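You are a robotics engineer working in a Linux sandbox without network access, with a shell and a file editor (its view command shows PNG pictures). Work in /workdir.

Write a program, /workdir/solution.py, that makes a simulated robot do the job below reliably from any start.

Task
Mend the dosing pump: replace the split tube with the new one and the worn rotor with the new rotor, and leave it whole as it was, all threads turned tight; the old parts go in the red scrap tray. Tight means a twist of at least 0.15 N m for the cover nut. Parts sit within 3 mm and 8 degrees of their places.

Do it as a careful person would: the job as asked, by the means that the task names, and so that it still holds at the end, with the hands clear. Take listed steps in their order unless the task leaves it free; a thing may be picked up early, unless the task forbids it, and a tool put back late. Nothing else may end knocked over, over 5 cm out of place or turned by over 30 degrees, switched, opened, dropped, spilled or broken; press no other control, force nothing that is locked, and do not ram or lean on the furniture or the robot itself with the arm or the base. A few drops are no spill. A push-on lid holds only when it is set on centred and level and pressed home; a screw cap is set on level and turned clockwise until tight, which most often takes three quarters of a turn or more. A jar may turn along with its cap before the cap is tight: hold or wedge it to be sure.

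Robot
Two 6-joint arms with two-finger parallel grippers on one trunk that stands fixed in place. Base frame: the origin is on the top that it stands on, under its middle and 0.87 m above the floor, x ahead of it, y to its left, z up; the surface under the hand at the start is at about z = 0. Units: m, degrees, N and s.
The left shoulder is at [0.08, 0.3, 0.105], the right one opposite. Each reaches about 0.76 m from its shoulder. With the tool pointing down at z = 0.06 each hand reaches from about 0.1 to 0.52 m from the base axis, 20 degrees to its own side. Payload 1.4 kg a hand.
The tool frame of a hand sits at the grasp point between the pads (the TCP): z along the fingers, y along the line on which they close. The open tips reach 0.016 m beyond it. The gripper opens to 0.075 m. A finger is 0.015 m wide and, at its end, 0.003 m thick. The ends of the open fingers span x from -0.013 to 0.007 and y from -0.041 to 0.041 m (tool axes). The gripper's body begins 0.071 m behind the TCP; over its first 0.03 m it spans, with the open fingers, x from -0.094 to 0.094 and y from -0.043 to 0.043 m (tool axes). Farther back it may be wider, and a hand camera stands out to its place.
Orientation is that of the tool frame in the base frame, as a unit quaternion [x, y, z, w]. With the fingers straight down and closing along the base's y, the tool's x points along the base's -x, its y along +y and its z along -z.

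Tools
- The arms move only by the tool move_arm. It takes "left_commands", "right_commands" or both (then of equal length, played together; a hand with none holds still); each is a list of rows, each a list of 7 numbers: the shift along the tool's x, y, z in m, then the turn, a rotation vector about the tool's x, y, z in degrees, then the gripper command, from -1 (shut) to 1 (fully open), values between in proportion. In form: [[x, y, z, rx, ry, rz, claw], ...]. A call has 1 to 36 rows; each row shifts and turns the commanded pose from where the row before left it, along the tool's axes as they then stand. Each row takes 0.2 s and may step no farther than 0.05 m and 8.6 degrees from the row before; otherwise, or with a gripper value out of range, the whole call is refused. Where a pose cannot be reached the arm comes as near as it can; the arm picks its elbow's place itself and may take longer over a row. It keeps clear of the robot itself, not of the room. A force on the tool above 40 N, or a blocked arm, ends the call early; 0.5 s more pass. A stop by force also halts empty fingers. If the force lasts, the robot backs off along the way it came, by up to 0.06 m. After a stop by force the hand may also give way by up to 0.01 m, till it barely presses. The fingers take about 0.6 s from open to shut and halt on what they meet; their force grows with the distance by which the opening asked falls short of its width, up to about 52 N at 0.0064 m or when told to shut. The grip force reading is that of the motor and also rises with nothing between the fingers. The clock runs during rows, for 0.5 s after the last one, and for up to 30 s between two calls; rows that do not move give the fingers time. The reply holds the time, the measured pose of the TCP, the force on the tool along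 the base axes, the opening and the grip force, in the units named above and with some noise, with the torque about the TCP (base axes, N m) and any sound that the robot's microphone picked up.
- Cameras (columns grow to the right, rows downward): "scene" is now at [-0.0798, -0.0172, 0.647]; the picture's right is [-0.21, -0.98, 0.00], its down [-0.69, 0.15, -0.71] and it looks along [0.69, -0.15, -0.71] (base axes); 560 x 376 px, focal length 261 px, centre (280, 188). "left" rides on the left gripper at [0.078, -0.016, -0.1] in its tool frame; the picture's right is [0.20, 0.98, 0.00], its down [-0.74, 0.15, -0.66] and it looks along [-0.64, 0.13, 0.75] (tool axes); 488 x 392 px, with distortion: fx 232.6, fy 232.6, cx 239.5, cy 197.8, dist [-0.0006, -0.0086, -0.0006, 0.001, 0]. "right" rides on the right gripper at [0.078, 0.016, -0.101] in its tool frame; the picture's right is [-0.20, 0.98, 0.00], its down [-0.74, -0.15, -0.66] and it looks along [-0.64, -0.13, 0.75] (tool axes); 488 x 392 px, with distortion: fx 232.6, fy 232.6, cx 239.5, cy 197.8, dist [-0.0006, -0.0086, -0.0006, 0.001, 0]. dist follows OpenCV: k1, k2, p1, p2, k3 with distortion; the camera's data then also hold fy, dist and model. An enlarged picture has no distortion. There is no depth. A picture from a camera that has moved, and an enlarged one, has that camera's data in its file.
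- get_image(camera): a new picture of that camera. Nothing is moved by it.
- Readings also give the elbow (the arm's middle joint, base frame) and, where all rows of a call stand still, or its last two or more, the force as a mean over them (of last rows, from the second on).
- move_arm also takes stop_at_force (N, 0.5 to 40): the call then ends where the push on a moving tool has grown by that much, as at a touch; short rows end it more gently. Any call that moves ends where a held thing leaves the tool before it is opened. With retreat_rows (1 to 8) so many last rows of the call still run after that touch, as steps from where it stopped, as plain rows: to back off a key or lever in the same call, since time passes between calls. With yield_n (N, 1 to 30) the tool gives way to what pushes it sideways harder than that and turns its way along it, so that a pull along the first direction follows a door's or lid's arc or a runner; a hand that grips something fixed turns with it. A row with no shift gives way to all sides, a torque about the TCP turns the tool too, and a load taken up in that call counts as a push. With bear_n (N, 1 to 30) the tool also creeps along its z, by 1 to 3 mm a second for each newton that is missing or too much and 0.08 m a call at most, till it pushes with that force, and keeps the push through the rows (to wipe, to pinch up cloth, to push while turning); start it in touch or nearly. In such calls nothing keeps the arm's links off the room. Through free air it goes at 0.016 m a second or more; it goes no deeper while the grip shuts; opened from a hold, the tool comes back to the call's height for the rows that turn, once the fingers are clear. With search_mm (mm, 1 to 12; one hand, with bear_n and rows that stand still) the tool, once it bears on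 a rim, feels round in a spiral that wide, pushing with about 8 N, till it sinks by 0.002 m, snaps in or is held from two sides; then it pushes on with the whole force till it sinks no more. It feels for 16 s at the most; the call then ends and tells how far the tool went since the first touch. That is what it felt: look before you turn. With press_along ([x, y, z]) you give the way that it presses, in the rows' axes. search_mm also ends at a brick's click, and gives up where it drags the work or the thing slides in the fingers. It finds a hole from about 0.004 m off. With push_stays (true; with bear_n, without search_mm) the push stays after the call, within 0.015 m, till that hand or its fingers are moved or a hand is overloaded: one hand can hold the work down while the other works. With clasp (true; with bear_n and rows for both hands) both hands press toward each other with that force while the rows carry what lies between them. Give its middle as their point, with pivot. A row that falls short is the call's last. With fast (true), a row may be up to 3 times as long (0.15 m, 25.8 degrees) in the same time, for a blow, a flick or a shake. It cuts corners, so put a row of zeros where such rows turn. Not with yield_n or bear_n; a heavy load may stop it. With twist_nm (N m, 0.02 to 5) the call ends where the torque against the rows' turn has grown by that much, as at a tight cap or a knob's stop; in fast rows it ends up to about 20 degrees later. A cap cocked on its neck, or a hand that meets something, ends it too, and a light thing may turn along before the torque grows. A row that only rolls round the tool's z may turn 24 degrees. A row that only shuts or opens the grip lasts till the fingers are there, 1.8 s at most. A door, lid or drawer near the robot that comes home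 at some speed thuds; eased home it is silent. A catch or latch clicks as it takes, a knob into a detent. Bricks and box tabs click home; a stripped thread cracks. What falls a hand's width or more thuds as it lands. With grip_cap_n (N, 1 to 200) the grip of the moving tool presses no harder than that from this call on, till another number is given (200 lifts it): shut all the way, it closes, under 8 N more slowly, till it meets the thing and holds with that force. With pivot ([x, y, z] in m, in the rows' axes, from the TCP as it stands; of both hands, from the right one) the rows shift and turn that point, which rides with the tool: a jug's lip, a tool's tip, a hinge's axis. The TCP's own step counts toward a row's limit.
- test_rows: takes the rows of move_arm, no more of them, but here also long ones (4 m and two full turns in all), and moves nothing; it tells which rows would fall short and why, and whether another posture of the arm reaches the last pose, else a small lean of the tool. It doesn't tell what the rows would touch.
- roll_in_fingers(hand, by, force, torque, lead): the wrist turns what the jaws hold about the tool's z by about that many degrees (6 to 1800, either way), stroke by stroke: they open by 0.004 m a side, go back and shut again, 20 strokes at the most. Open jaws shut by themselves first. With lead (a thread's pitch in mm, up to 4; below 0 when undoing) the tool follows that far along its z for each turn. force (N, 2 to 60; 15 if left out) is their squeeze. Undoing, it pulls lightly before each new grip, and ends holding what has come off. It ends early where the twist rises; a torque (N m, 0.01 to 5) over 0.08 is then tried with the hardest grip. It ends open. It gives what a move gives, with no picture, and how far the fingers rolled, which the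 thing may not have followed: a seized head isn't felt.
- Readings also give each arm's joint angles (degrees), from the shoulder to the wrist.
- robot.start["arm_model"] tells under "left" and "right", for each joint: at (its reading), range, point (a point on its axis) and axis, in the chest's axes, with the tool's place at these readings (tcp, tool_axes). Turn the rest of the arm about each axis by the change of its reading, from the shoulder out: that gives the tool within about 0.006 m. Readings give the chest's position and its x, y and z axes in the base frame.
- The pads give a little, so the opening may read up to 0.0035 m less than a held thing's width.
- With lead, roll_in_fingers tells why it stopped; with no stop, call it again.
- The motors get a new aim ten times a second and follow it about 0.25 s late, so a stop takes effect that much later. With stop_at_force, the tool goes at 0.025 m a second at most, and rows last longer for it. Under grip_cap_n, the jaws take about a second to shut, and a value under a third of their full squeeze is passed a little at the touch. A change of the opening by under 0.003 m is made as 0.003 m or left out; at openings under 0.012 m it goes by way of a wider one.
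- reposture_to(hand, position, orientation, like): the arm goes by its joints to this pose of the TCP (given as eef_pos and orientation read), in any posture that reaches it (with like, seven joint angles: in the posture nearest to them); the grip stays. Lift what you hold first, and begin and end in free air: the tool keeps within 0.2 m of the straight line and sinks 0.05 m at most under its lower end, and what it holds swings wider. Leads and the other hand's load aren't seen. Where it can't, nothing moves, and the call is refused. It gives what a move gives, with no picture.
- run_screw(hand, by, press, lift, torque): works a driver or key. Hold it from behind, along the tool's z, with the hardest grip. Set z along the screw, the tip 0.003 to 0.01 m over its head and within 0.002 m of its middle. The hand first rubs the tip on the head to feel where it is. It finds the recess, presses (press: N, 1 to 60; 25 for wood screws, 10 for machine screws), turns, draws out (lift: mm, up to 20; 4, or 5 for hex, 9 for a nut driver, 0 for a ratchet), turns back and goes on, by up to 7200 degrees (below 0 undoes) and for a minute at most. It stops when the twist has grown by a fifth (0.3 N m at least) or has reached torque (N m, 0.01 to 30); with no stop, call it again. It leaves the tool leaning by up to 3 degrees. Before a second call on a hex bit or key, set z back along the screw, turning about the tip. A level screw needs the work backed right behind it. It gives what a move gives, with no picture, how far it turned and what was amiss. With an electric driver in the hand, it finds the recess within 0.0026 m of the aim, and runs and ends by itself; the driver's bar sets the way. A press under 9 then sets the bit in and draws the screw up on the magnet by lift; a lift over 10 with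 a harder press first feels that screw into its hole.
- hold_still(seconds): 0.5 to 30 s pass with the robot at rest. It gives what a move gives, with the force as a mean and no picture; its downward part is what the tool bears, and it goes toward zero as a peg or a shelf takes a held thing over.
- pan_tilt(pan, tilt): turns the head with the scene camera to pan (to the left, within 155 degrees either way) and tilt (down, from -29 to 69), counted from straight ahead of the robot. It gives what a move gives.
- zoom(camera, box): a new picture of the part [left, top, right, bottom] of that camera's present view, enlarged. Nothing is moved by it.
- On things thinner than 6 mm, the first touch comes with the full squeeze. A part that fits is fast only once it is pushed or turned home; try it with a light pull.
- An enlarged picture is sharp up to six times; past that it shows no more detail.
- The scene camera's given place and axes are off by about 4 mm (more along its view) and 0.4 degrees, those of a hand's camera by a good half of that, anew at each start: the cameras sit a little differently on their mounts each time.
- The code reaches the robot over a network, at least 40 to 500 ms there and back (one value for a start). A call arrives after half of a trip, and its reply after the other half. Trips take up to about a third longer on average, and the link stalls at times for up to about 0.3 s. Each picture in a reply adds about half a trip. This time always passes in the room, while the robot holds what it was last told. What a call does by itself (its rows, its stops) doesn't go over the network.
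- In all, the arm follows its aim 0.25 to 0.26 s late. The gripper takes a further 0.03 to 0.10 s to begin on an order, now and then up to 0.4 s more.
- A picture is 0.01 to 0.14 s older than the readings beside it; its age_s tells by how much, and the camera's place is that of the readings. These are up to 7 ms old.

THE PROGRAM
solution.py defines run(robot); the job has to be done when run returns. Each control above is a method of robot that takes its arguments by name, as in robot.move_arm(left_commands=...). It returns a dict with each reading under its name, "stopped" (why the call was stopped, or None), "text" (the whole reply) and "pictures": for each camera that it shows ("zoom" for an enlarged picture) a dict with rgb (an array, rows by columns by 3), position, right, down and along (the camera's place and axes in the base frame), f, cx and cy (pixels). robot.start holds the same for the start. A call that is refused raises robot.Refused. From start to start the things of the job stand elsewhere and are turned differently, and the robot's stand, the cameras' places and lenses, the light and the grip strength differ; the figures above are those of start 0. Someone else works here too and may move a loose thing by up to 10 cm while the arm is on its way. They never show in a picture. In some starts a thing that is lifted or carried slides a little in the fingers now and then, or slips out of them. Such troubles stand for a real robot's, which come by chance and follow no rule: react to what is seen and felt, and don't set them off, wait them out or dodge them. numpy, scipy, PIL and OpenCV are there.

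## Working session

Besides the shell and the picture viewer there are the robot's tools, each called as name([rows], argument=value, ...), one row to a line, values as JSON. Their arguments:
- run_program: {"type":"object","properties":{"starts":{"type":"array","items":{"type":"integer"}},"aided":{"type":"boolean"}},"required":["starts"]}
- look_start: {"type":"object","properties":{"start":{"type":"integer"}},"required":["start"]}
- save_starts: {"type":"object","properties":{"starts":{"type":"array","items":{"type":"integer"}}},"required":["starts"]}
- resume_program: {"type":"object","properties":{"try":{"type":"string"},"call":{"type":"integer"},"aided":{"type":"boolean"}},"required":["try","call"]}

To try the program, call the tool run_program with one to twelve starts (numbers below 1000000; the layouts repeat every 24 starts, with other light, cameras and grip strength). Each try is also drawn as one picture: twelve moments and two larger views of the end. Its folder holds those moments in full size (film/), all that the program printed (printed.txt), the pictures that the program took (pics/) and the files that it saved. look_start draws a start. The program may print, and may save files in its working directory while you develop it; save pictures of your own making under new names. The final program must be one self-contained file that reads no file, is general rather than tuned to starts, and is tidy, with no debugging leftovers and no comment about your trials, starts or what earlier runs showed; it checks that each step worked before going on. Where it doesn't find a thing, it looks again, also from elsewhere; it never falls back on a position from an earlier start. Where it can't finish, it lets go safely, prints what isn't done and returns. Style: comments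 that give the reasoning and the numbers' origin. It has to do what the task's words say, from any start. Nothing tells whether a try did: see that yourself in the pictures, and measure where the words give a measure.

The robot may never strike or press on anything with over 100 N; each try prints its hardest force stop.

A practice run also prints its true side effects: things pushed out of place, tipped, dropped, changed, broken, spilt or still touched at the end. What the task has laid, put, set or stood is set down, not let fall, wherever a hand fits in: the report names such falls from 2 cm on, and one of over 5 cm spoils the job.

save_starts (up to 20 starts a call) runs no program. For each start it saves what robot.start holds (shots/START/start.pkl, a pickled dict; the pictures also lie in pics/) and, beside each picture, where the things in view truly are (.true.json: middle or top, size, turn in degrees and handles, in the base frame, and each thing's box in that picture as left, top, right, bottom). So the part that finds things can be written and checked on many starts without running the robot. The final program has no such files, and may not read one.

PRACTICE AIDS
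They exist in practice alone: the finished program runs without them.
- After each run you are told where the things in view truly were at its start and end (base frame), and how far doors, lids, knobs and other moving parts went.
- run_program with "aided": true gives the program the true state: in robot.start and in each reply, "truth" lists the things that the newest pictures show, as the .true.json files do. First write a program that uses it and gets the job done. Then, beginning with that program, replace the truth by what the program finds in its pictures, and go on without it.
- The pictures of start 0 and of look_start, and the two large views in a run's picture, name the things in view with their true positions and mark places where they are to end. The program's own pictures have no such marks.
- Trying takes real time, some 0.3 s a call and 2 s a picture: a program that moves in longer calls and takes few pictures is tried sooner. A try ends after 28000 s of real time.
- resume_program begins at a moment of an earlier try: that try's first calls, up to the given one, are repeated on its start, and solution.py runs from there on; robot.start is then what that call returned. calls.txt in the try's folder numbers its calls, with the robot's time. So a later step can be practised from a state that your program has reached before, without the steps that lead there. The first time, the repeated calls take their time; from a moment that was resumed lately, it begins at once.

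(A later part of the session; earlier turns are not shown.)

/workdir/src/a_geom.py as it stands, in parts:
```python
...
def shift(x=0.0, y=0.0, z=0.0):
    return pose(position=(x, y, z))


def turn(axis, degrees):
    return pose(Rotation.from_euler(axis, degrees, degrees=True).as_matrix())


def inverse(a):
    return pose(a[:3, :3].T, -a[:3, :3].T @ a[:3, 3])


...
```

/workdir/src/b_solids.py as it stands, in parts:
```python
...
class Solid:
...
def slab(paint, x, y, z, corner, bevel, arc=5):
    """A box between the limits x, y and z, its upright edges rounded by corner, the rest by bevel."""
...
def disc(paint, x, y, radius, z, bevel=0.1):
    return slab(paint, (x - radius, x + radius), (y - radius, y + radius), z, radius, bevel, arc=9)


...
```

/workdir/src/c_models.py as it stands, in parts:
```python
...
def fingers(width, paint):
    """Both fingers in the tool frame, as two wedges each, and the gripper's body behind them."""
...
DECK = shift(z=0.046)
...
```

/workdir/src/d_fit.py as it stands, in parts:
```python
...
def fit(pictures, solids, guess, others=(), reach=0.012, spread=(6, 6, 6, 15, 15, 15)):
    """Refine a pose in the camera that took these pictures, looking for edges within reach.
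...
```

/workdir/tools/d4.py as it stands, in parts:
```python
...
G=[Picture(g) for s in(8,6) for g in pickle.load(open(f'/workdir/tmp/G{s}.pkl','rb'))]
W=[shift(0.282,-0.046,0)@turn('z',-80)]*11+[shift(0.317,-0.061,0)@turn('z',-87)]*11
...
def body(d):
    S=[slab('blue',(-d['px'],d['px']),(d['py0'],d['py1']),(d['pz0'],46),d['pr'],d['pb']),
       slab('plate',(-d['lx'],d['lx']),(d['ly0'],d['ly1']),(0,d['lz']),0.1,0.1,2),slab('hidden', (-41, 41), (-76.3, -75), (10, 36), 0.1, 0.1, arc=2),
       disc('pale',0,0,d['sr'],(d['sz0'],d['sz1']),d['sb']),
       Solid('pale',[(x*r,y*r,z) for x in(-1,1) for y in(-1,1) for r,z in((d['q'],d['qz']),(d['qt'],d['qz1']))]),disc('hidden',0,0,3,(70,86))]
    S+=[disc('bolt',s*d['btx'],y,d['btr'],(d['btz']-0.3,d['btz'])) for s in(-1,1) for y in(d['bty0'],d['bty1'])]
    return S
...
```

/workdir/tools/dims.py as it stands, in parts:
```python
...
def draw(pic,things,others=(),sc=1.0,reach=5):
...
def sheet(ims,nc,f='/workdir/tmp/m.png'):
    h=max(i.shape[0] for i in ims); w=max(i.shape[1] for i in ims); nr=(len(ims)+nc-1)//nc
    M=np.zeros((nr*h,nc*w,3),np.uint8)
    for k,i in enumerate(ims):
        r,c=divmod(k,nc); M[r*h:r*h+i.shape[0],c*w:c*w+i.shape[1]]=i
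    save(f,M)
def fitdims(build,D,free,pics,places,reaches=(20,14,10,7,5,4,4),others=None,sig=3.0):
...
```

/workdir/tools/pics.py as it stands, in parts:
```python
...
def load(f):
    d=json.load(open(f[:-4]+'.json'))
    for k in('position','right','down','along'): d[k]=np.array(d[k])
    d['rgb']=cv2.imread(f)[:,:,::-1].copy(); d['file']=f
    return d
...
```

View /workdir/tmp/m.png

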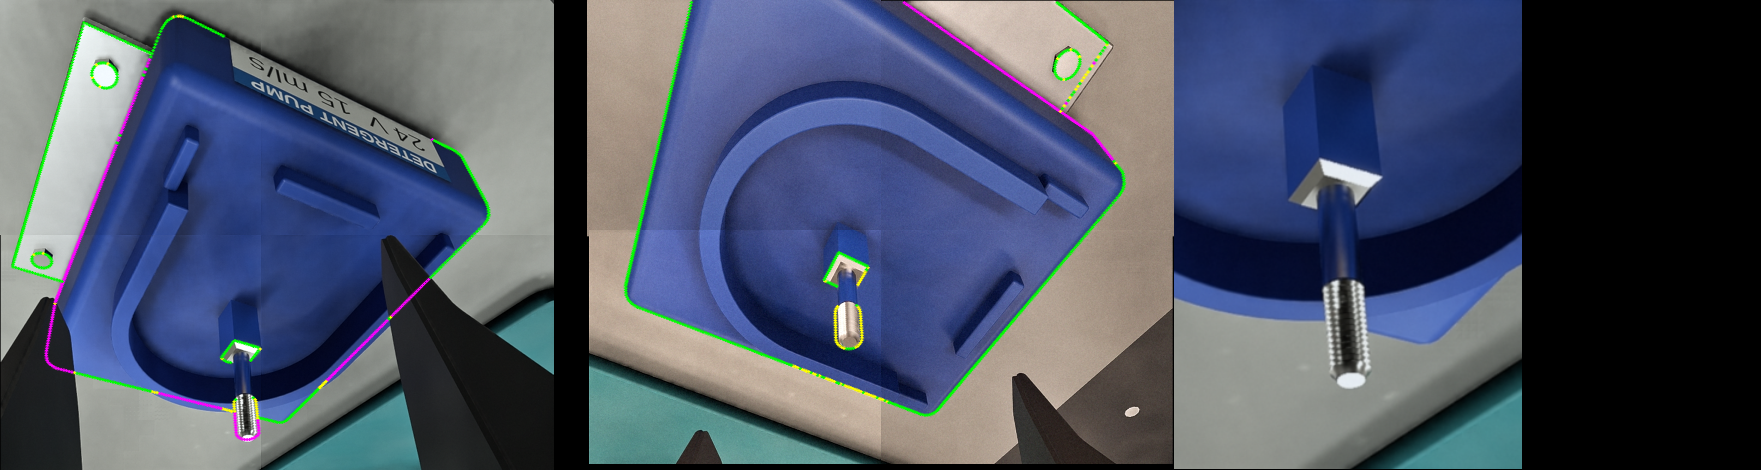

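```bash
cd /workdir/tools; cat > d5.py <<'EOF'
from d4 import *
idx,pl,D0=pickle.load(open('/workdir/tmp/d4.pkl','rb'))
D0.update(sb=1,Ri=41,Ro=47,wz=62,wy=-44,sx0=45.5,sx1=49.5,sy0=-64,sy1=-44,sz=54,fx=18,fy0=-62.5,fy1=-58.5,fz=54,sz1=102,pz0=6,pb=6)
def full(d):
    S=body(d); a=np.radians(np.arange(0,181,10))
    cuts=[[(r,d['wy']) for r in(d['Ri'],d['Ro'])]]+[[(r*np.cos(t),r*np.sin(t)) for r in(d['Ri'],d['Ro'])] for t in a]+[[(-r,d['wy']) for r in(d['Ri'],d['Ro'])]]
    for c0,c1 in zip(cuts,cuts[1:]):
        S.append(Solid('top',[(x,y,z) for x,y in c0+c1 for z in(d['wz']-0.05,d['wz'])])); S.append(Solid('blue',[(x,y,z) for x,y in c0+c1 for z in(45,d['wz']-0.05)]))
    for x,y,z in(((d['sx0'],d['sx1']),(d['sy0'],d['sy1']),d['sz']),((-d['sx1'],-d['sx0']),(d['sy0'],d['sy1']),d['sz']),((-d['fx'],d['fx']),(d['fy0'],d['fy1']),d['fz'])):
        S.append(slab('rib',x,y,(45,z),0.8,0.8,3))
    return S
FG=lambda p,w:[(fingers(w,'hidden'),inverse(MT))]
MT=np.array([[-0.202,-0.74,-0.642,0.078],[0.979,-0.152,-0.133,0.0165],[0.001,-0.655,0.755,-0.1],[0,0,0,1]])
pics=[G[i] for i in idx]
D,pl=fitdims(full,D0,[k for k in D0 if k not in('px','sz0','sb')],pics,pl,reaches=(14,12,10,7,5,4,4),others=[FG(p,0.075) for p in pics])
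ims=[draw(pics[k],[(full(D),pl[k])],FG(0,0.075),sc=0.8) for k in(3,5)]
sheet(ims,2)
CD=dict(R=51,y0=-42,z0=28,z1=31,kr=19,kz=45,kb=0.5,h=3.5,Ri=48)
def cover(d):
    rim=[(d['R']*np.cos(a),d['R']*np.sin(a)) for a in np.radians(np.arange(0,181,6))]+[(-d['R'],d['y0']),(d['R'],d['y0'])]
    return [Solid('lid',[(x,y,z) for x,y in rim for z in(d['z0'],d['z1'])]),disc('blue',0,0,d['kr'],(d['z1'],d['kz']),d['kb']),disc('hole',0,0,d['h'],(d['kz']-.3,d['kz']+.05))]+[slab('lid',x,(d['y0'],d['y0']+10),(0,29),.1,.1,2) for x in((-d['R'],-d['Ri']),(d['Ri'],d['R']))]
pics=[G[3],G[14],G[1],G[12]]; Ws=[shift(0.256,-0.3015,0)@turn('z',-92)@shift(0,-0.0046,0),shift(0.255,-0.299,0)@turn('z',-90)@shift(0,-0.0046,0),W[1]@DECK,W[12]@DECK]; pl=[]
for p,w in zip(pics,Ws):
    q,s=fit([p],cover(CD),inverse(p.camera)@w,(),0.025); pl.append(q); print(round(s,2),end=' ')
D,pl=fitdims(cover,CD,[k for k in CD if k not in('R','z1','kb')],pics,pl,reaches=(14,12,10,7,5,4,4))
sheet([cv2.resize(i,None,fx=.75,fy=.75) for i in ims]+[draw(pics[k],[(cover(D),pl[k])],sc=0.6) for k in(1,2)],2)
EOF
rm ../tmp/m.png; python3 d5.py
```

```text
share [0.95 0.86 0.88 0.8  0.94 0.86 0.85 0.78]
py0=-76.07(0.02) py1=63.85(0.02) pz0=4.14(0.13) pr=6.13(0.06) pb=7.13(0.07) lx=81.28(0.02) ly0=-57.43(0.05) ly1=49.13(0.05) lz=5.50(0.08) btx=70.87(0.03) bty0=-48.05(0.04) bty1=37.90(0.05) btr=4.09(0.02) btz=8.50(0.08) sr=3.06(0.02) sz1=100.59(0.07) q=5.44(0.02) qz=65.55(0.06) qt=4.44(0.44) qz1=67.01(0.48) Ri=40.58(0.01) Ro=46.73(0.01) wz=59.09(0.04) wy=-45.18(0.03) sx0=44.85(0.02) sx1=48.90(0.02) sy0=-63.06(0.03) sy1=-45.96(0.03) sz=53.20(0.07) fx=17.77(0.04) fy0=-61.97(0.02) fy1=-58.28(0.02) fz=54.38(0.07)
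0.87 0.74 0.83 0.65 share [0.97 1.   0.9  0.95]
y0=-42.05(0.03) z0=26.89(0.09) kr=19.05(0.02) kz=44.85(0.05) h=3.58(0.03) Ri=47.93(0.02)
```

View /workdir/tmp/m.png

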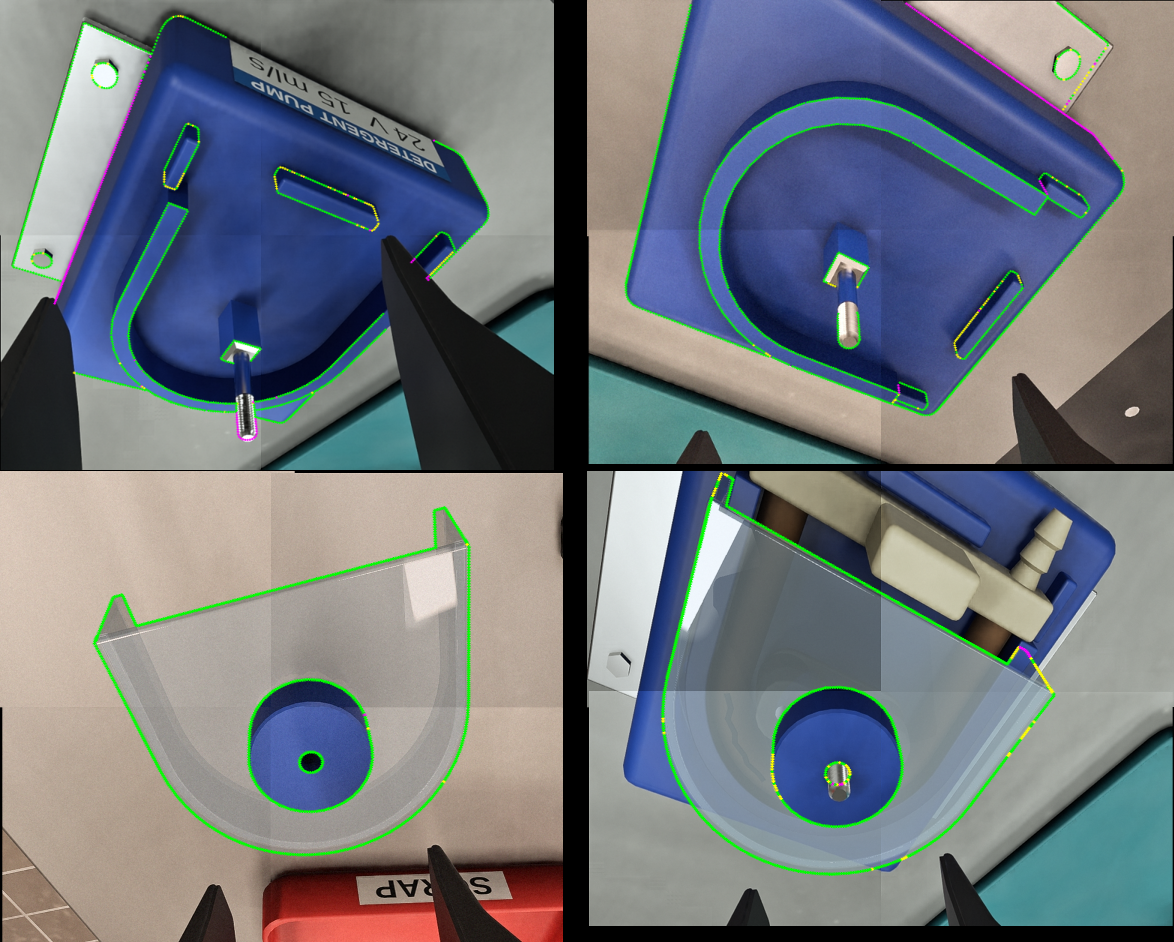

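```bash
cd /workdir && ls -la . src exp tools && wc -l src/*.py exp/*.py tools/* && cat src/a_geom.py src/b_solids.py src/c_models.py
```

```text
.:
total 76
drwxr-xr-x 10 agent agent  4096 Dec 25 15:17 .
drwxr-xr-x 22 root  root   4096 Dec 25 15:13 ..
drwxr-xr-x  2 agent agent  4096 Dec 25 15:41 exp
drwxr-xr-x  2 agent agent  4096 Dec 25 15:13 pics
drwxr-xr-x 14 agent agent  4096 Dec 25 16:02 runs
drwxr-xr-x 14 agent agent  4096 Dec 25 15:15 shots
-rw-r--r--  1 agent agent 33132 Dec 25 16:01 solution.py
drwxr-xr-x  2 agent agent  4096 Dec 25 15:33 src
drwxr-xr-x  3 agent agent  4096 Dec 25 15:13 start0
drwxr-xr-x  2 agent agent  4096 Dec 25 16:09 tmp
drwxr-xr-x  2 agent agent  4096 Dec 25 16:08 tools

exp:
total 60
drwxr-xr-x  2 agent agent 4096 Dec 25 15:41 .
drwxr-xr-x 10 agent agent 4096 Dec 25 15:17 ..
-rw-r--r--  1 agent agent 1879 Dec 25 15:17 base.py
-rw-r--r--  1 agent agent 2241 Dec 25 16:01 dev.py
-rw-r--r--  1 agent agent 1172 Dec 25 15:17 e1.py
-rw-r--r--  1 agent agent  872 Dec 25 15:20 e2.py
-rw-r--r--  1 agent agent  589 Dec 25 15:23 e3.py
-rw-r--r--  1 agent agent  588 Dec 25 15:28 e4.py
-rw-r--r--  1 agent agent 1424 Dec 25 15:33 e5.py
-rw-r--r--  1 agent agent  849 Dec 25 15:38 e6.py
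-rw-r--r--  1 agent agent 4866 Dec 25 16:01 e7.py
-rw-r--r--  1 agent agent 1268 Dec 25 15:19 kin.py
-rw-r--r--  1 agent agent  629 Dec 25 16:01 lk.py
-rw-r--r--  1 agent agent 1539 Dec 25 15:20 mv.py

src:
total 40
drwxr-xr-x  2 agent agent  4096 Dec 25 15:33 .
drwxr-xr-x 10 agent agent  4096 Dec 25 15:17 ..
-rw-r--r--  1 agent agent  1478 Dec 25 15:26 a_geom.py
-rw-r--r--  1 agent agent  2591 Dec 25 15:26 b_solids.py
-rw-r--r--  1 agent agent  2512 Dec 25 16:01 c_models.py
-rw-r--r--  1 agent agent 10719 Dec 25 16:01 d_fit.py
-rw-r--r--  1 agent agent  8096 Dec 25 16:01 e_arm.py

tools:
total 64
drwxr-xr-x  2 agent agent 4096 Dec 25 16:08 .
drwxr-xr-x 10 agent agent 4096 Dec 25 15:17 ..
-rw-r--r--  1 agent agent 1391 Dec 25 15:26 d1.py
-rw-r--r--  1 agent agent 2864 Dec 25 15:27 d2.py
-rw-r--r--  1 agent agent 1960 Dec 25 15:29 d3.py
-rw-r--r--  1 agent agent 1599 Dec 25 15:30 d3b.py
-rw-r--r--  1 agent agent 1170 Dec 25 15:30 d3c.py
-rw-r--r--  1 agent agent 1548 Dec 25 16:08 d4.py
-rw-r--r--  1 agent agent 2256 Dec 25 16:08 d5.py
-rw-r--r--  1 agent agent 3111 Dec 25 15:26 dims.py
-rw-r--r--  1 agent agent 1196 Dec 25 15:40 em.py
-rwxr-xr-x  1 agent agent  135 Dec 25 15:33 mk.sh
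-rwxr-xr-x  1 agent agent  655 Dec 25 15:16 mont.py
-rw-r--r--  1 agent agent 1428 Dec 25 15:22 pics.py
-rw-r--r--  1 agent agent  496 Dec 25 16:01 refit.py
-rwxr-xr-x  1 agent agent  919 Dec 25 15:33 tr.py
   57 src/a_geom.py
   51 src/b_solids.py
   51 src/c_models.py
  211 src/d_fit.py
  166 src/e_arm.py
   40 exp/base.py
   36 exp/dev.py
   27 exp/e1.py
   14 exp/e2.py
   11 exp/e3.py
   11 exp/e4.py
   25 exp/e5.py
   16 exp/e6.py
   74 exp/e7.py
   28 exp/kin.py
   11 exp/lk.py
   36 exp/mv.py
   20 tools/d1.py
   40 tools/d2.py
   34 tools/d3.py
   24 tools/d3b.py
   20 tools/d3c.py
   20 tools/d4.py
   26 tools/d5.py
   55 tools/dims.py
   22 tools/em.py
    2 tools/mk.sh
   16 tools/mont.py
   30 tools/pics.py
   10 tools/refit.py
   15 tools/tr.py
 1199 total
import cv2
import numpy as np
from scipy.ndimage import gaussian_filter1d
from scipy.spatial import ConvexHull
from scipy.spatial.transform import Rotation

MM = 0.001
UP = np.array([0.0, 0.0, 1.0])


# ----------------------------------------------------------------------------------------------
# Poses are 4 x 4 matrices, lengths are metres, angles are degrees.
# ----------------------------------------------------------------------------------------------

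def pose(rotation=np.eye(3), position=(0, 0, 0)):
    out = np.eye(4)
    out[:3, :3] = rotation
    out[:3, 3] = position
    return out


def shift(x=0.0, y=0.0, z=0.0):
    return pose(position=(x, y, z))


def turn(axis, degrees):
    return pose(Rotation.from_euler(axis, degrees, degrees=True).as_matrix())


def inverse(a):
    return pose(a[:3, :3].T, -a[:3, :3].T @ a[:3, 3])


def moved(a, points):
    return np.asarray(points) @ a[:3, :3].T + a[:3, 3]


def unit(v):
    return v / np.maximum(np.linalg.norm(v, axis=-1, keepdims=True), 1e-12)


def wrap(degrees, period=360.0):
    return (degrees + period / 2) % period - period / 2


def heading(v):
    return float(np.degrees(np.arctan2(v[1], v[0])))


def tilt(a):
    return float(np.degrees(np.arccos(np.clip(a[2, 2], -1, 1))))


def apart(a, b):
    """Distance and angle between two poses."""
    angle = Rotation.from_matrix(a[:3, :3].T @ b[:3, :3]).magnitude()
    return float(np.linalg.norm(a[:3, 3] - b[:3, 3])), float(np.degrees(angle))


# ----------------------------------------------------------------------------------------------
# Shapes. A thing is a list of convex solids, each of one paint, given in millimetres.
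# ----------------------------------------------------------------------------------------------

class Solid:
    def __init__(self, paint, points):
        self.paint = paint
        self.points = np.asarray(points, float) * MM
        planes = ConvexHull(self.points).equations
        self.planes = planes[np.unique(planes.round(6), axis=0, return_index=True)[1]]
        self.centre = self.points.mean(0)
        self.radius = np.linalg.norm(self.points - self.centre, axis=1).max()

    def entry(self, eye, rays):
        """How far along each unit ray from the eye it enters the solid; inf where it misses."""
        out = np.full(len(rays), np.inf)
        to = self.centre - eye
        near = np.flatnonzero(to @ to - (rays @ to) ** 2 < self.radius ** 2)
        slope = rays[near] @ self.planes[:, :3].T
        at = -(self.planes[:, :3] @ eye + self.planes[:, 3]) / np.where(slope == 0, 1e-12, slope)
        enter = np.where(slope < 0, at, -np.inf).max(1)
        leave = np.where(slope >= 0, at, np.inf).min(1)
        out[near] = np.where((enter < leave) & (enter > 0), enter, np.inf)
        return out


def slab(paint, x, y, z, corner, bevel, arc=5):
    """A box between the limits x, y and z, its upright edges rounded by corner, the rest by bevel."""
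    points = []
    for quarter, (sx, sy) in enumerate(((1, 1), (0, 1), (0, 0), (1, 0))):
        middle = np.array([x[sx] - (2 * sx - 1) * corner, y[sy] - (2 * sy - 1) * corner])
        for a in np.radians(90 * quarter + np.linspace(0, 90, arc)):
            for b in np.radians((0, 30, 60, 90)):
                px, py = middle + (corner - bevel * (1 - np.cos(b))) * np.array([np.cos(a), np.sin(a)])
                points += [(px, py, z[0] + bevel * (1 - np.sin(b))), (px, py, z[1] - bevel * (1 - np.sin(b)))]
    return Solid(paint, points)


def disc(paint, x, y, radius, z, bevel=0.1):
    return slab(paint, (x - radius, x + radius), (y - radius, y + radius), z, radius, bevel, arc=9)


def pipe(paint, path, radii):
    """Round pieces along a level path, with one radius for each of its points."""
    path = np.asarray(path, float)
    across = unit(np.cross(np.gradient(path, axis=0), UP))
    a = np.radians(np.arange(0, 360, 20))[:, None]
    rings = [p + r * (np.cos(a) * side + np.sin(a) * UP) for p, side, r in zip(path, across, radii)]
    return [Solid(paint, np.vstack(pair)) for pair in zip(rings, rings[1:])]


def cassette(hose):
    """The tube on its bar. Origin: under the middle of the bend; y runs from the bar to the bend."""
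    bend = [(33.5 * np.cos(a), 33.5 * np.sin(a), 6) for a in np.radians(np.arange(0, 181, 15))]
    path = [(33.5, -48, 6), (33.5, -6, 6), *bend, (-33.5, -6, 6), (-33.5, -48, 6)]
    solids = [slab('pale', (-44, 44), (-57, -46), (0, 14), 1.5, 1.5),
              slab('pale', (-13, 13), (-57, -46), (10, 36), 2, 2), *pipe(hose, path, [6] * len(path))]
    for x in (-33.5, 33.5):
        for ys, radii in (((-74, -68), (3, 4.6)), ((-68, -62), (3.4, 4.6)), ((-62, -54), (3.4, 3.4))):
            solids += pipe('pale', [(x, y, 7) for y in ys], radii)
    return solids


def rotor(paint):
    """Origin: under the square hole; x runs through the two rollers."""
    solids = [slab(paint, (-25, 25), (-10, 10), (14, 24), 8, 0.9), slab(paint, (-25, 25), (-10, 10), (0, 3), 8, 0.9),
              slab(paint, (-7.6, 7.6), (-10, 10), (1, 20), 0.1, 0.1, arc=2),
              slab('hole', (-6, 6), (-6, 6), (23.9, 24.05), 0.02, 0.02, arc=2)]
    for x in (-17, 17):
        solids += [disc('pin', x, 0, 2.5, (23.7, 24.1)), disc('pale', x, 0, 9, (3, 14))]
    return solids


def lid(paint, z):
    rim = [(51 * np.cos(a), 51 * np.sin(a)) for a in np.radians(np.arange(0, 181, 6))] + [(-51, -42), (51, -42)]
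    return Solid(paint, [(x, y, level) for x, y in rim for level in z])


def fingers(width, paint):
    """Both fingers in the tool frame, as two wedges each, and the gripper's body behind them."""
    solids = [slab('hidden', (-30, 6), (-90, 90), (-80, -37), 0.1, 0.1, arc=2)]
    for side in (1, -1):
        cuts = [[(x, side * (width / MM / 2 + y), z) for x in xs for y in (0, thick)]
                for xs, thick, z in (((-5.1, 6.7), 2.9, 14.8), ((-26.2, 6.5), 7.7, -12.1), ((-42, 6.8), 24.6, -53.7))]
        solids += [Solid(paint, cuts[0] + cuts[1]), Solid(paint, cuts[1] + cuts[2])]
    return solids


PUMP = [slab('blue', (-60, 60), (-76, 64), (4, 46), 6, 6), slab('plate', (-82, 82), (-58, 49.5), (0, 4), 0.1, 0.1, arc=2),
        slab('hidden', (-41, 41), (-76.3, -75), (10, 36), 0.1, 0.1, arc=2)]
NEW_TUBE, OLD_TUBE = cassette('pale'), cassette('hidden')
NEW_ROTOR, OLD_ROTOR = rotor('orange'), rotor('worn')
COVER = [lid('glass', (28, 31)), disc('blue', 0, 0, 19, (31, 45), 1)]
NUT = [disc('black', 0, 0, 14.6, (0, 18), 2.5)]
DECK = shift(z=0.046)
NUT_SEAT = shift(z=0.091)


def placed(solids, at):
    return [Solid(s.paint, moved(at, s.points) / MM) for s in solids]
```

```bash
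cd /workdir && cat src/d_fit.py
```

```text
# ----------------------------------------------------------------------------------------------
# Fitting a thing's outline to a picture.
# ----------------------------------------------------------------------------------------------

def ramp(value, zero, one):
    return np.clip((value - zero) / (one - zero), 0, 1)


def likeness(paint, rgb):
    """0 to 1: how much a colour looks like a paint. Ratios of channels hold in shade as well."""
    r, g, b = np.moveaxis(np.log(np.asarray(rgb, np.float32) + 8), -1, 0)
    cool, green, light = b - r, g - (r + b) / 2, np.exp(g) - 8
    if paint == 'blue':
        return ramp(cool, 0.3, 0.65) * ramp(b - g, 0.2, 0.45)
    if paint == 'teal':
        return ramp(g - r, 0.15, 0.35) * ramp(b - g, 0.3, 0.15)
    if paint == 'orange':
        return ramp(cool, -0.45, -0.8) * ramp(green, -0.33, -0.2)
    if paint == 'red':
        return ramp(r - g, 0.45, 0.7) * ramp(green, -0.2, -0.33)
    if paint == 'pale':
        return ramp(light, 45, 85) * ramp(cool, 0.35, 0.2) * ramp(cool, -0.8, -0.55)
    if paint == 'black':
        return ramp(light, 100, 70) * ramp(np.abs(cool), 0.5, 0.3)
    if paint == 'glass':
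        return ramp(light, 45, 70) * ramp(cool, 0.02, 0.1) * ramp(b - g, 0.42, 0.3)
    return np.ones_like(light)


class Picture:
    """An undistorted picture with its camera's place (x right, y down, z along the view)."""

    def __init__(self, data):
        self.rgb = np.asarray(data['rgb'], np.float32)
        self.f = float(data['f'])
        self.centre = np.array([data['cx'], data['cy']], float)
        self.size = np.array(self.rgb.shape[1::-1])
        u, _, vt = np.linalg.svd(np.array([data['right'], data['down'], data['along']], float).T)
        self.camera = pose(u @ vt, data['position'])

    def pixels(self, seen):
        return self.f * seen[..., :2] / np.maximum(seen[..., 2:], 0.005) + self.centre

    def rays(self, pixels):
        flat = (np.asarray(pixels, float) - self.centre) / self.f
        return unit(np.concatenate([flat, np.ones_like(flat[..., :1])], -1))

    def colours(self, pixels):
        at = (pixels - 0.5).astype(np.float32)
        return cv2.remap(self.rgb, at[..., 0], at[..., 1], cv2.INTER_LINEAR, borderMode=cv2.BORDER_REPLICATE)


def first_hit(things, rays):
    """Paint and distance of what each ray meets first among (solids, pose in the camera) pairs."""
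    paint = np.full(len(rays), '', dtype='U8')
    depth = np.full(len(rays), np.inf)
    for solids, place in things:
        eye, turned = inverse(place)[:3, 3], rays @ place[:3, :3]
        for solid in solids:
            entry = solid.entry(eye, turned)
            nearer = entry < depth
            depth[nearer], paint[nearer] = entry[nearer], solid.paint
    return paint, depth


def outline(picture, solids, place, others=(), spacing=4.0):
    """Points of a thing at which the picture must show its paint end, with their outward normals."""
    points, normals, paints, source = [], [], [], []
    for number, solid in enumerate(solids):
        seen = moved(place, solid.points)
        if solid.paint == 'hidden' or seen[:, 2].min() < 0.01:
            continue
        flat = picture.pixels(seen)
        ring = cv2.convexHull(flat.astype(np.float32), returnPoints=False)[:, 0]
        ahead = np.roll(ring, -1)
        sides = flat[ahead] - flat[ring]
        length = np.linalg.norm(sides, axis=1)
        ends = np.cumsum(length)
        along = np.arange(spacing / 2, ends[-1], spacing)
        side = np.searchsorted(ends, along)
        share = (1 - (ends[side] - along) / length[side])[:, None]
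        points.append(solid.points[ring[side]] * (1 - share) + solid.points[ahead[side]] * share)
        normals.append(unit(sides[side, ::-1] * (1, -1)))
        paints += [solid.paint] * len(side)
        source.append(np.c_[np.full(len(side), number), ring[side], ahead[side], share])
    if not paints:
        return np.zeros((0, 3)), np.zeros((0, 2)), np.array([]), np.array([]), np.zeros((0,4))
    points, normals, paints, source = np.vstack(points), np.vstack(normals), np.array(paints), np.vstack(source)
    seen = moved(place, points)
    flat, distance = picture.pixels(seen), np.linalg.norm(seen, axis=1)
    keep = np.all((flat > 4) & (flat < picture.size - 4), axis=1)
    points, normals, paints, flat, distance, source = (a[keep] for a in (points, normals, paints, flat, distance, source))
    things = [(solids, place), *others]
    inside, _ = first_hit(things, picture.rays(flat - 2.0 * normals))
    beyond, depth = first_hit(things, picture.rays(flat + 2.0 * normals))
    keep = (inside == paints) & (beyond != paints) & (beyond != 'hidden') & (depth > distance - 2 * MM)
    return points[keep], normals[keep], paints[keep], beyond[keep], source[keep]


def edge_scores(picture, flat, normals, paints, beyond, reach):
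    """For each whole pixel along each normal: how well a step there fits the paints expected."""
    gap = 3  # blur spreads a step over up to three pixels either way
    steps = np.arange(-reach - gap, reach + gap + 1)
    along = normals[:, None, ::-1] * (1, -1)
    line = flat[:, None] + steps[None, :, None] * normals[:, None]
    rgb = sum(picture.colours(line + k * along) for k in (-1, 0, 1)) / 3
    slope = np.linalg.norm(gaussian_filter1d(rgb, 0.9, axis=1, order=1, mode='nearest'), axis=2)
    fits = np.ones((len(flat), 2 * reach + 1), np.float32)
    for paint in np.unique(paints):
        rows = paints == paint
        like = likeness(paint, rgb[rows])
        fits[rows] = like[:, :-2 * gap]
        if paint in ('blue', 'orange', 'red', 'teal', 'pale', 'black', 'glass'):
            fits[rows] *= 1 - 0.9 * like[:, 2 * gap:]
    for paint in set(beyond) & {'blue', 'orange', 'teal'}:
        rows = beyond == paint
        fits[rows] *= 0.3 + 0.7 * likeness(paint, rgb[rows])[:, 2 * gap:]
    before, here, after = slope[:, gap - 1:-gap - 1], slope[:, gap:-gap], slope[:, gap + 1:-gap + 1]
    peak = (here >= before) & (here > after)
    fine = 0.5 * (before - after) / np.minimum(before + after - 2 * here, -1e-6)
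    return np.where(peak, fits * here / (here + 8), 0), np.clip(fine, -0.5, 0.5) + steps[gap:-gap]


def match(picture, solids, place, others, reach):
    """The outline's points, their normals, and the pixel and weight of the best step near each."""
    points, normals, paints, beyond, source = outline(picture, solids, place, others)
    if len(points) == 0:
        return points, normals, normals, np.zeros(0), source
    flat = picture.pixels(moved(place, points))
    score, offset = edge_scores(picture, flat, normals, paints, beyond, reach)
    best = np.argmax(score * np.exp(-0.5 * (offset / reach) ** 2), axis=1)
    rows = np.arange(len(points))
    return points, normals, flat + offset[rows, best, None] * normals, ramp(score[rows, best], 0.08, 0.4), source


def nudged(place, step):
    """A pose moved by a rotation vector and a shift, both in its own axes."""
    return place @ pose(Rotation.from_rotvec(step[:3]).as_matrix(), step[3:])


def residuals(picture, place, points, normals, found):
    """Pixels from each point to its edge, and how they change with nudged()'s step."""
    seen = moved(place, points)
    miss = np.sum((found - picture.pixels(seen)) * normals, axis=1)
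    push = np.c_[normals, -np.sum(normals * seen[:, :2], axis=1) / seen[:, 2]] * picture.f / seen[:, 2:]
    push = push @ place[:3, :3]
    return miss, np.c_[np.cross(points, push), push]


def vote(picture, solids, place, others, reach):
    """Slide, turn and scale the outline within reach to where most of it meets fitting edges."""
    points, normals, paints, beyond, _ = outline(picture, solids, place, others, spacing=6.0)
    if len(points) < 10:
        return place
    seen = moved(place, points)
    flat, middle = picture.pixels(seen), seen.mean(0)
    distance = np.linalg.norm(middle)
    span = reach * picture.f / middle[2]
    wide = int(1.7 * span) + 1
    score = edge_scores(picture, flat, normals, paints, beyond, wide)[0]
    score = gaussian_filter1d(np.minimum(score, 0.4), max(1.0, span / 16), axis=1)
    grid = np.linspace(-span, span, 25)
    slides = np.stack(np.meshgrid(grid, grid), -1).reshape(-1, 2)
    best = (-1.0, place)
    for nearer in np.linspace(-0.5, 0.5, 3) * reach:
        for spin in np.linspace(-1, 1, 5) * min(0.1, 5 * reach):
            about = pose(Rotation.from_rotvec(spin * middle / distance).as_matrix(), nearer * middle / distance)
            start = np.sum((picture.pixels(moved(about, seen)) - flat) * normals, axis=1)
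            column = np.rint(start + slides @ normals.T).astype(int) + wide
            votes = score[np.arange(len(flat)), np.clip(column, 0, 2 * wide)].sum(1)
            if votes.max() > best[0]:
                best = (votes.max(), shift(*slides[votes.argmax()] * middle[2] / picture.f) @ about @ place)
    return best[1]


def fit(pictures, solids, guess, others=(), reach=0.012, spread=(6, 6, 6, 15, 15, 15)):
    """Refine a pose in the camera that took these pictures, looking for edges within reach.

    spread tells how far the guess may be off (degrees about, and mm along, the thing's axes).
    Returns the pose and the share of its outline that lies on edges.
    """
    prior = np.diag(1 / np.r_[np.radians(spread[:3]), np.array(spread[3:]) * MM] ** 2)
    place, share, settled = guess, 0.0, 0
    per_metre = [p.f / np.linalg.norm(guess[:3, 3]) for p in pictures]
    while reach > 3.5 * MM:
        place = vote(pictures[0], solids, place, others, reach)
        reach = max(0.4 * reach, 3 * MM)
    while settled < 2:
        spans = [max(4.0, reach * k) for k in per_metre]
        matches = [match(p, solids, place, others, int(span)) for p, span in zip(pictures, spans)]
        if sum(m[3].sum() for m in matches) < 8:
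            return guess, 0.0
        for _ in range(5):
            back = inverse(place) @ guess
            firm = prior.copy()
            pull = prior @ np.r_[Rotation.from_matrix(back[:3, :3]).as_rotvec(), back[:3, 3]]
            hits = []
            for picture, span, (points, normals, found, weight, _) in zip(pictures, spans, matches):
                miss, slopes = residuals(picture, place, points, normals, found)
                scale = span / 5
                w = weight / (1 + (miss / scale) ** 2) ** 2 / (2 * scale) ** 2
                firm += (slopes.T * w) @ slopes
                pull += (slopes.T * w) @ miss
                hits.append((np.abs(miss) < 1.5) * ramp(weight, 0, 0.5))
            place = nudged(place, np.linalg.solve(firm, pull))
        share = float(np.mean(np.concatenate(hits)))
        settled += max(spans) <= 4
        reach *= 0.6
    return place, share
```

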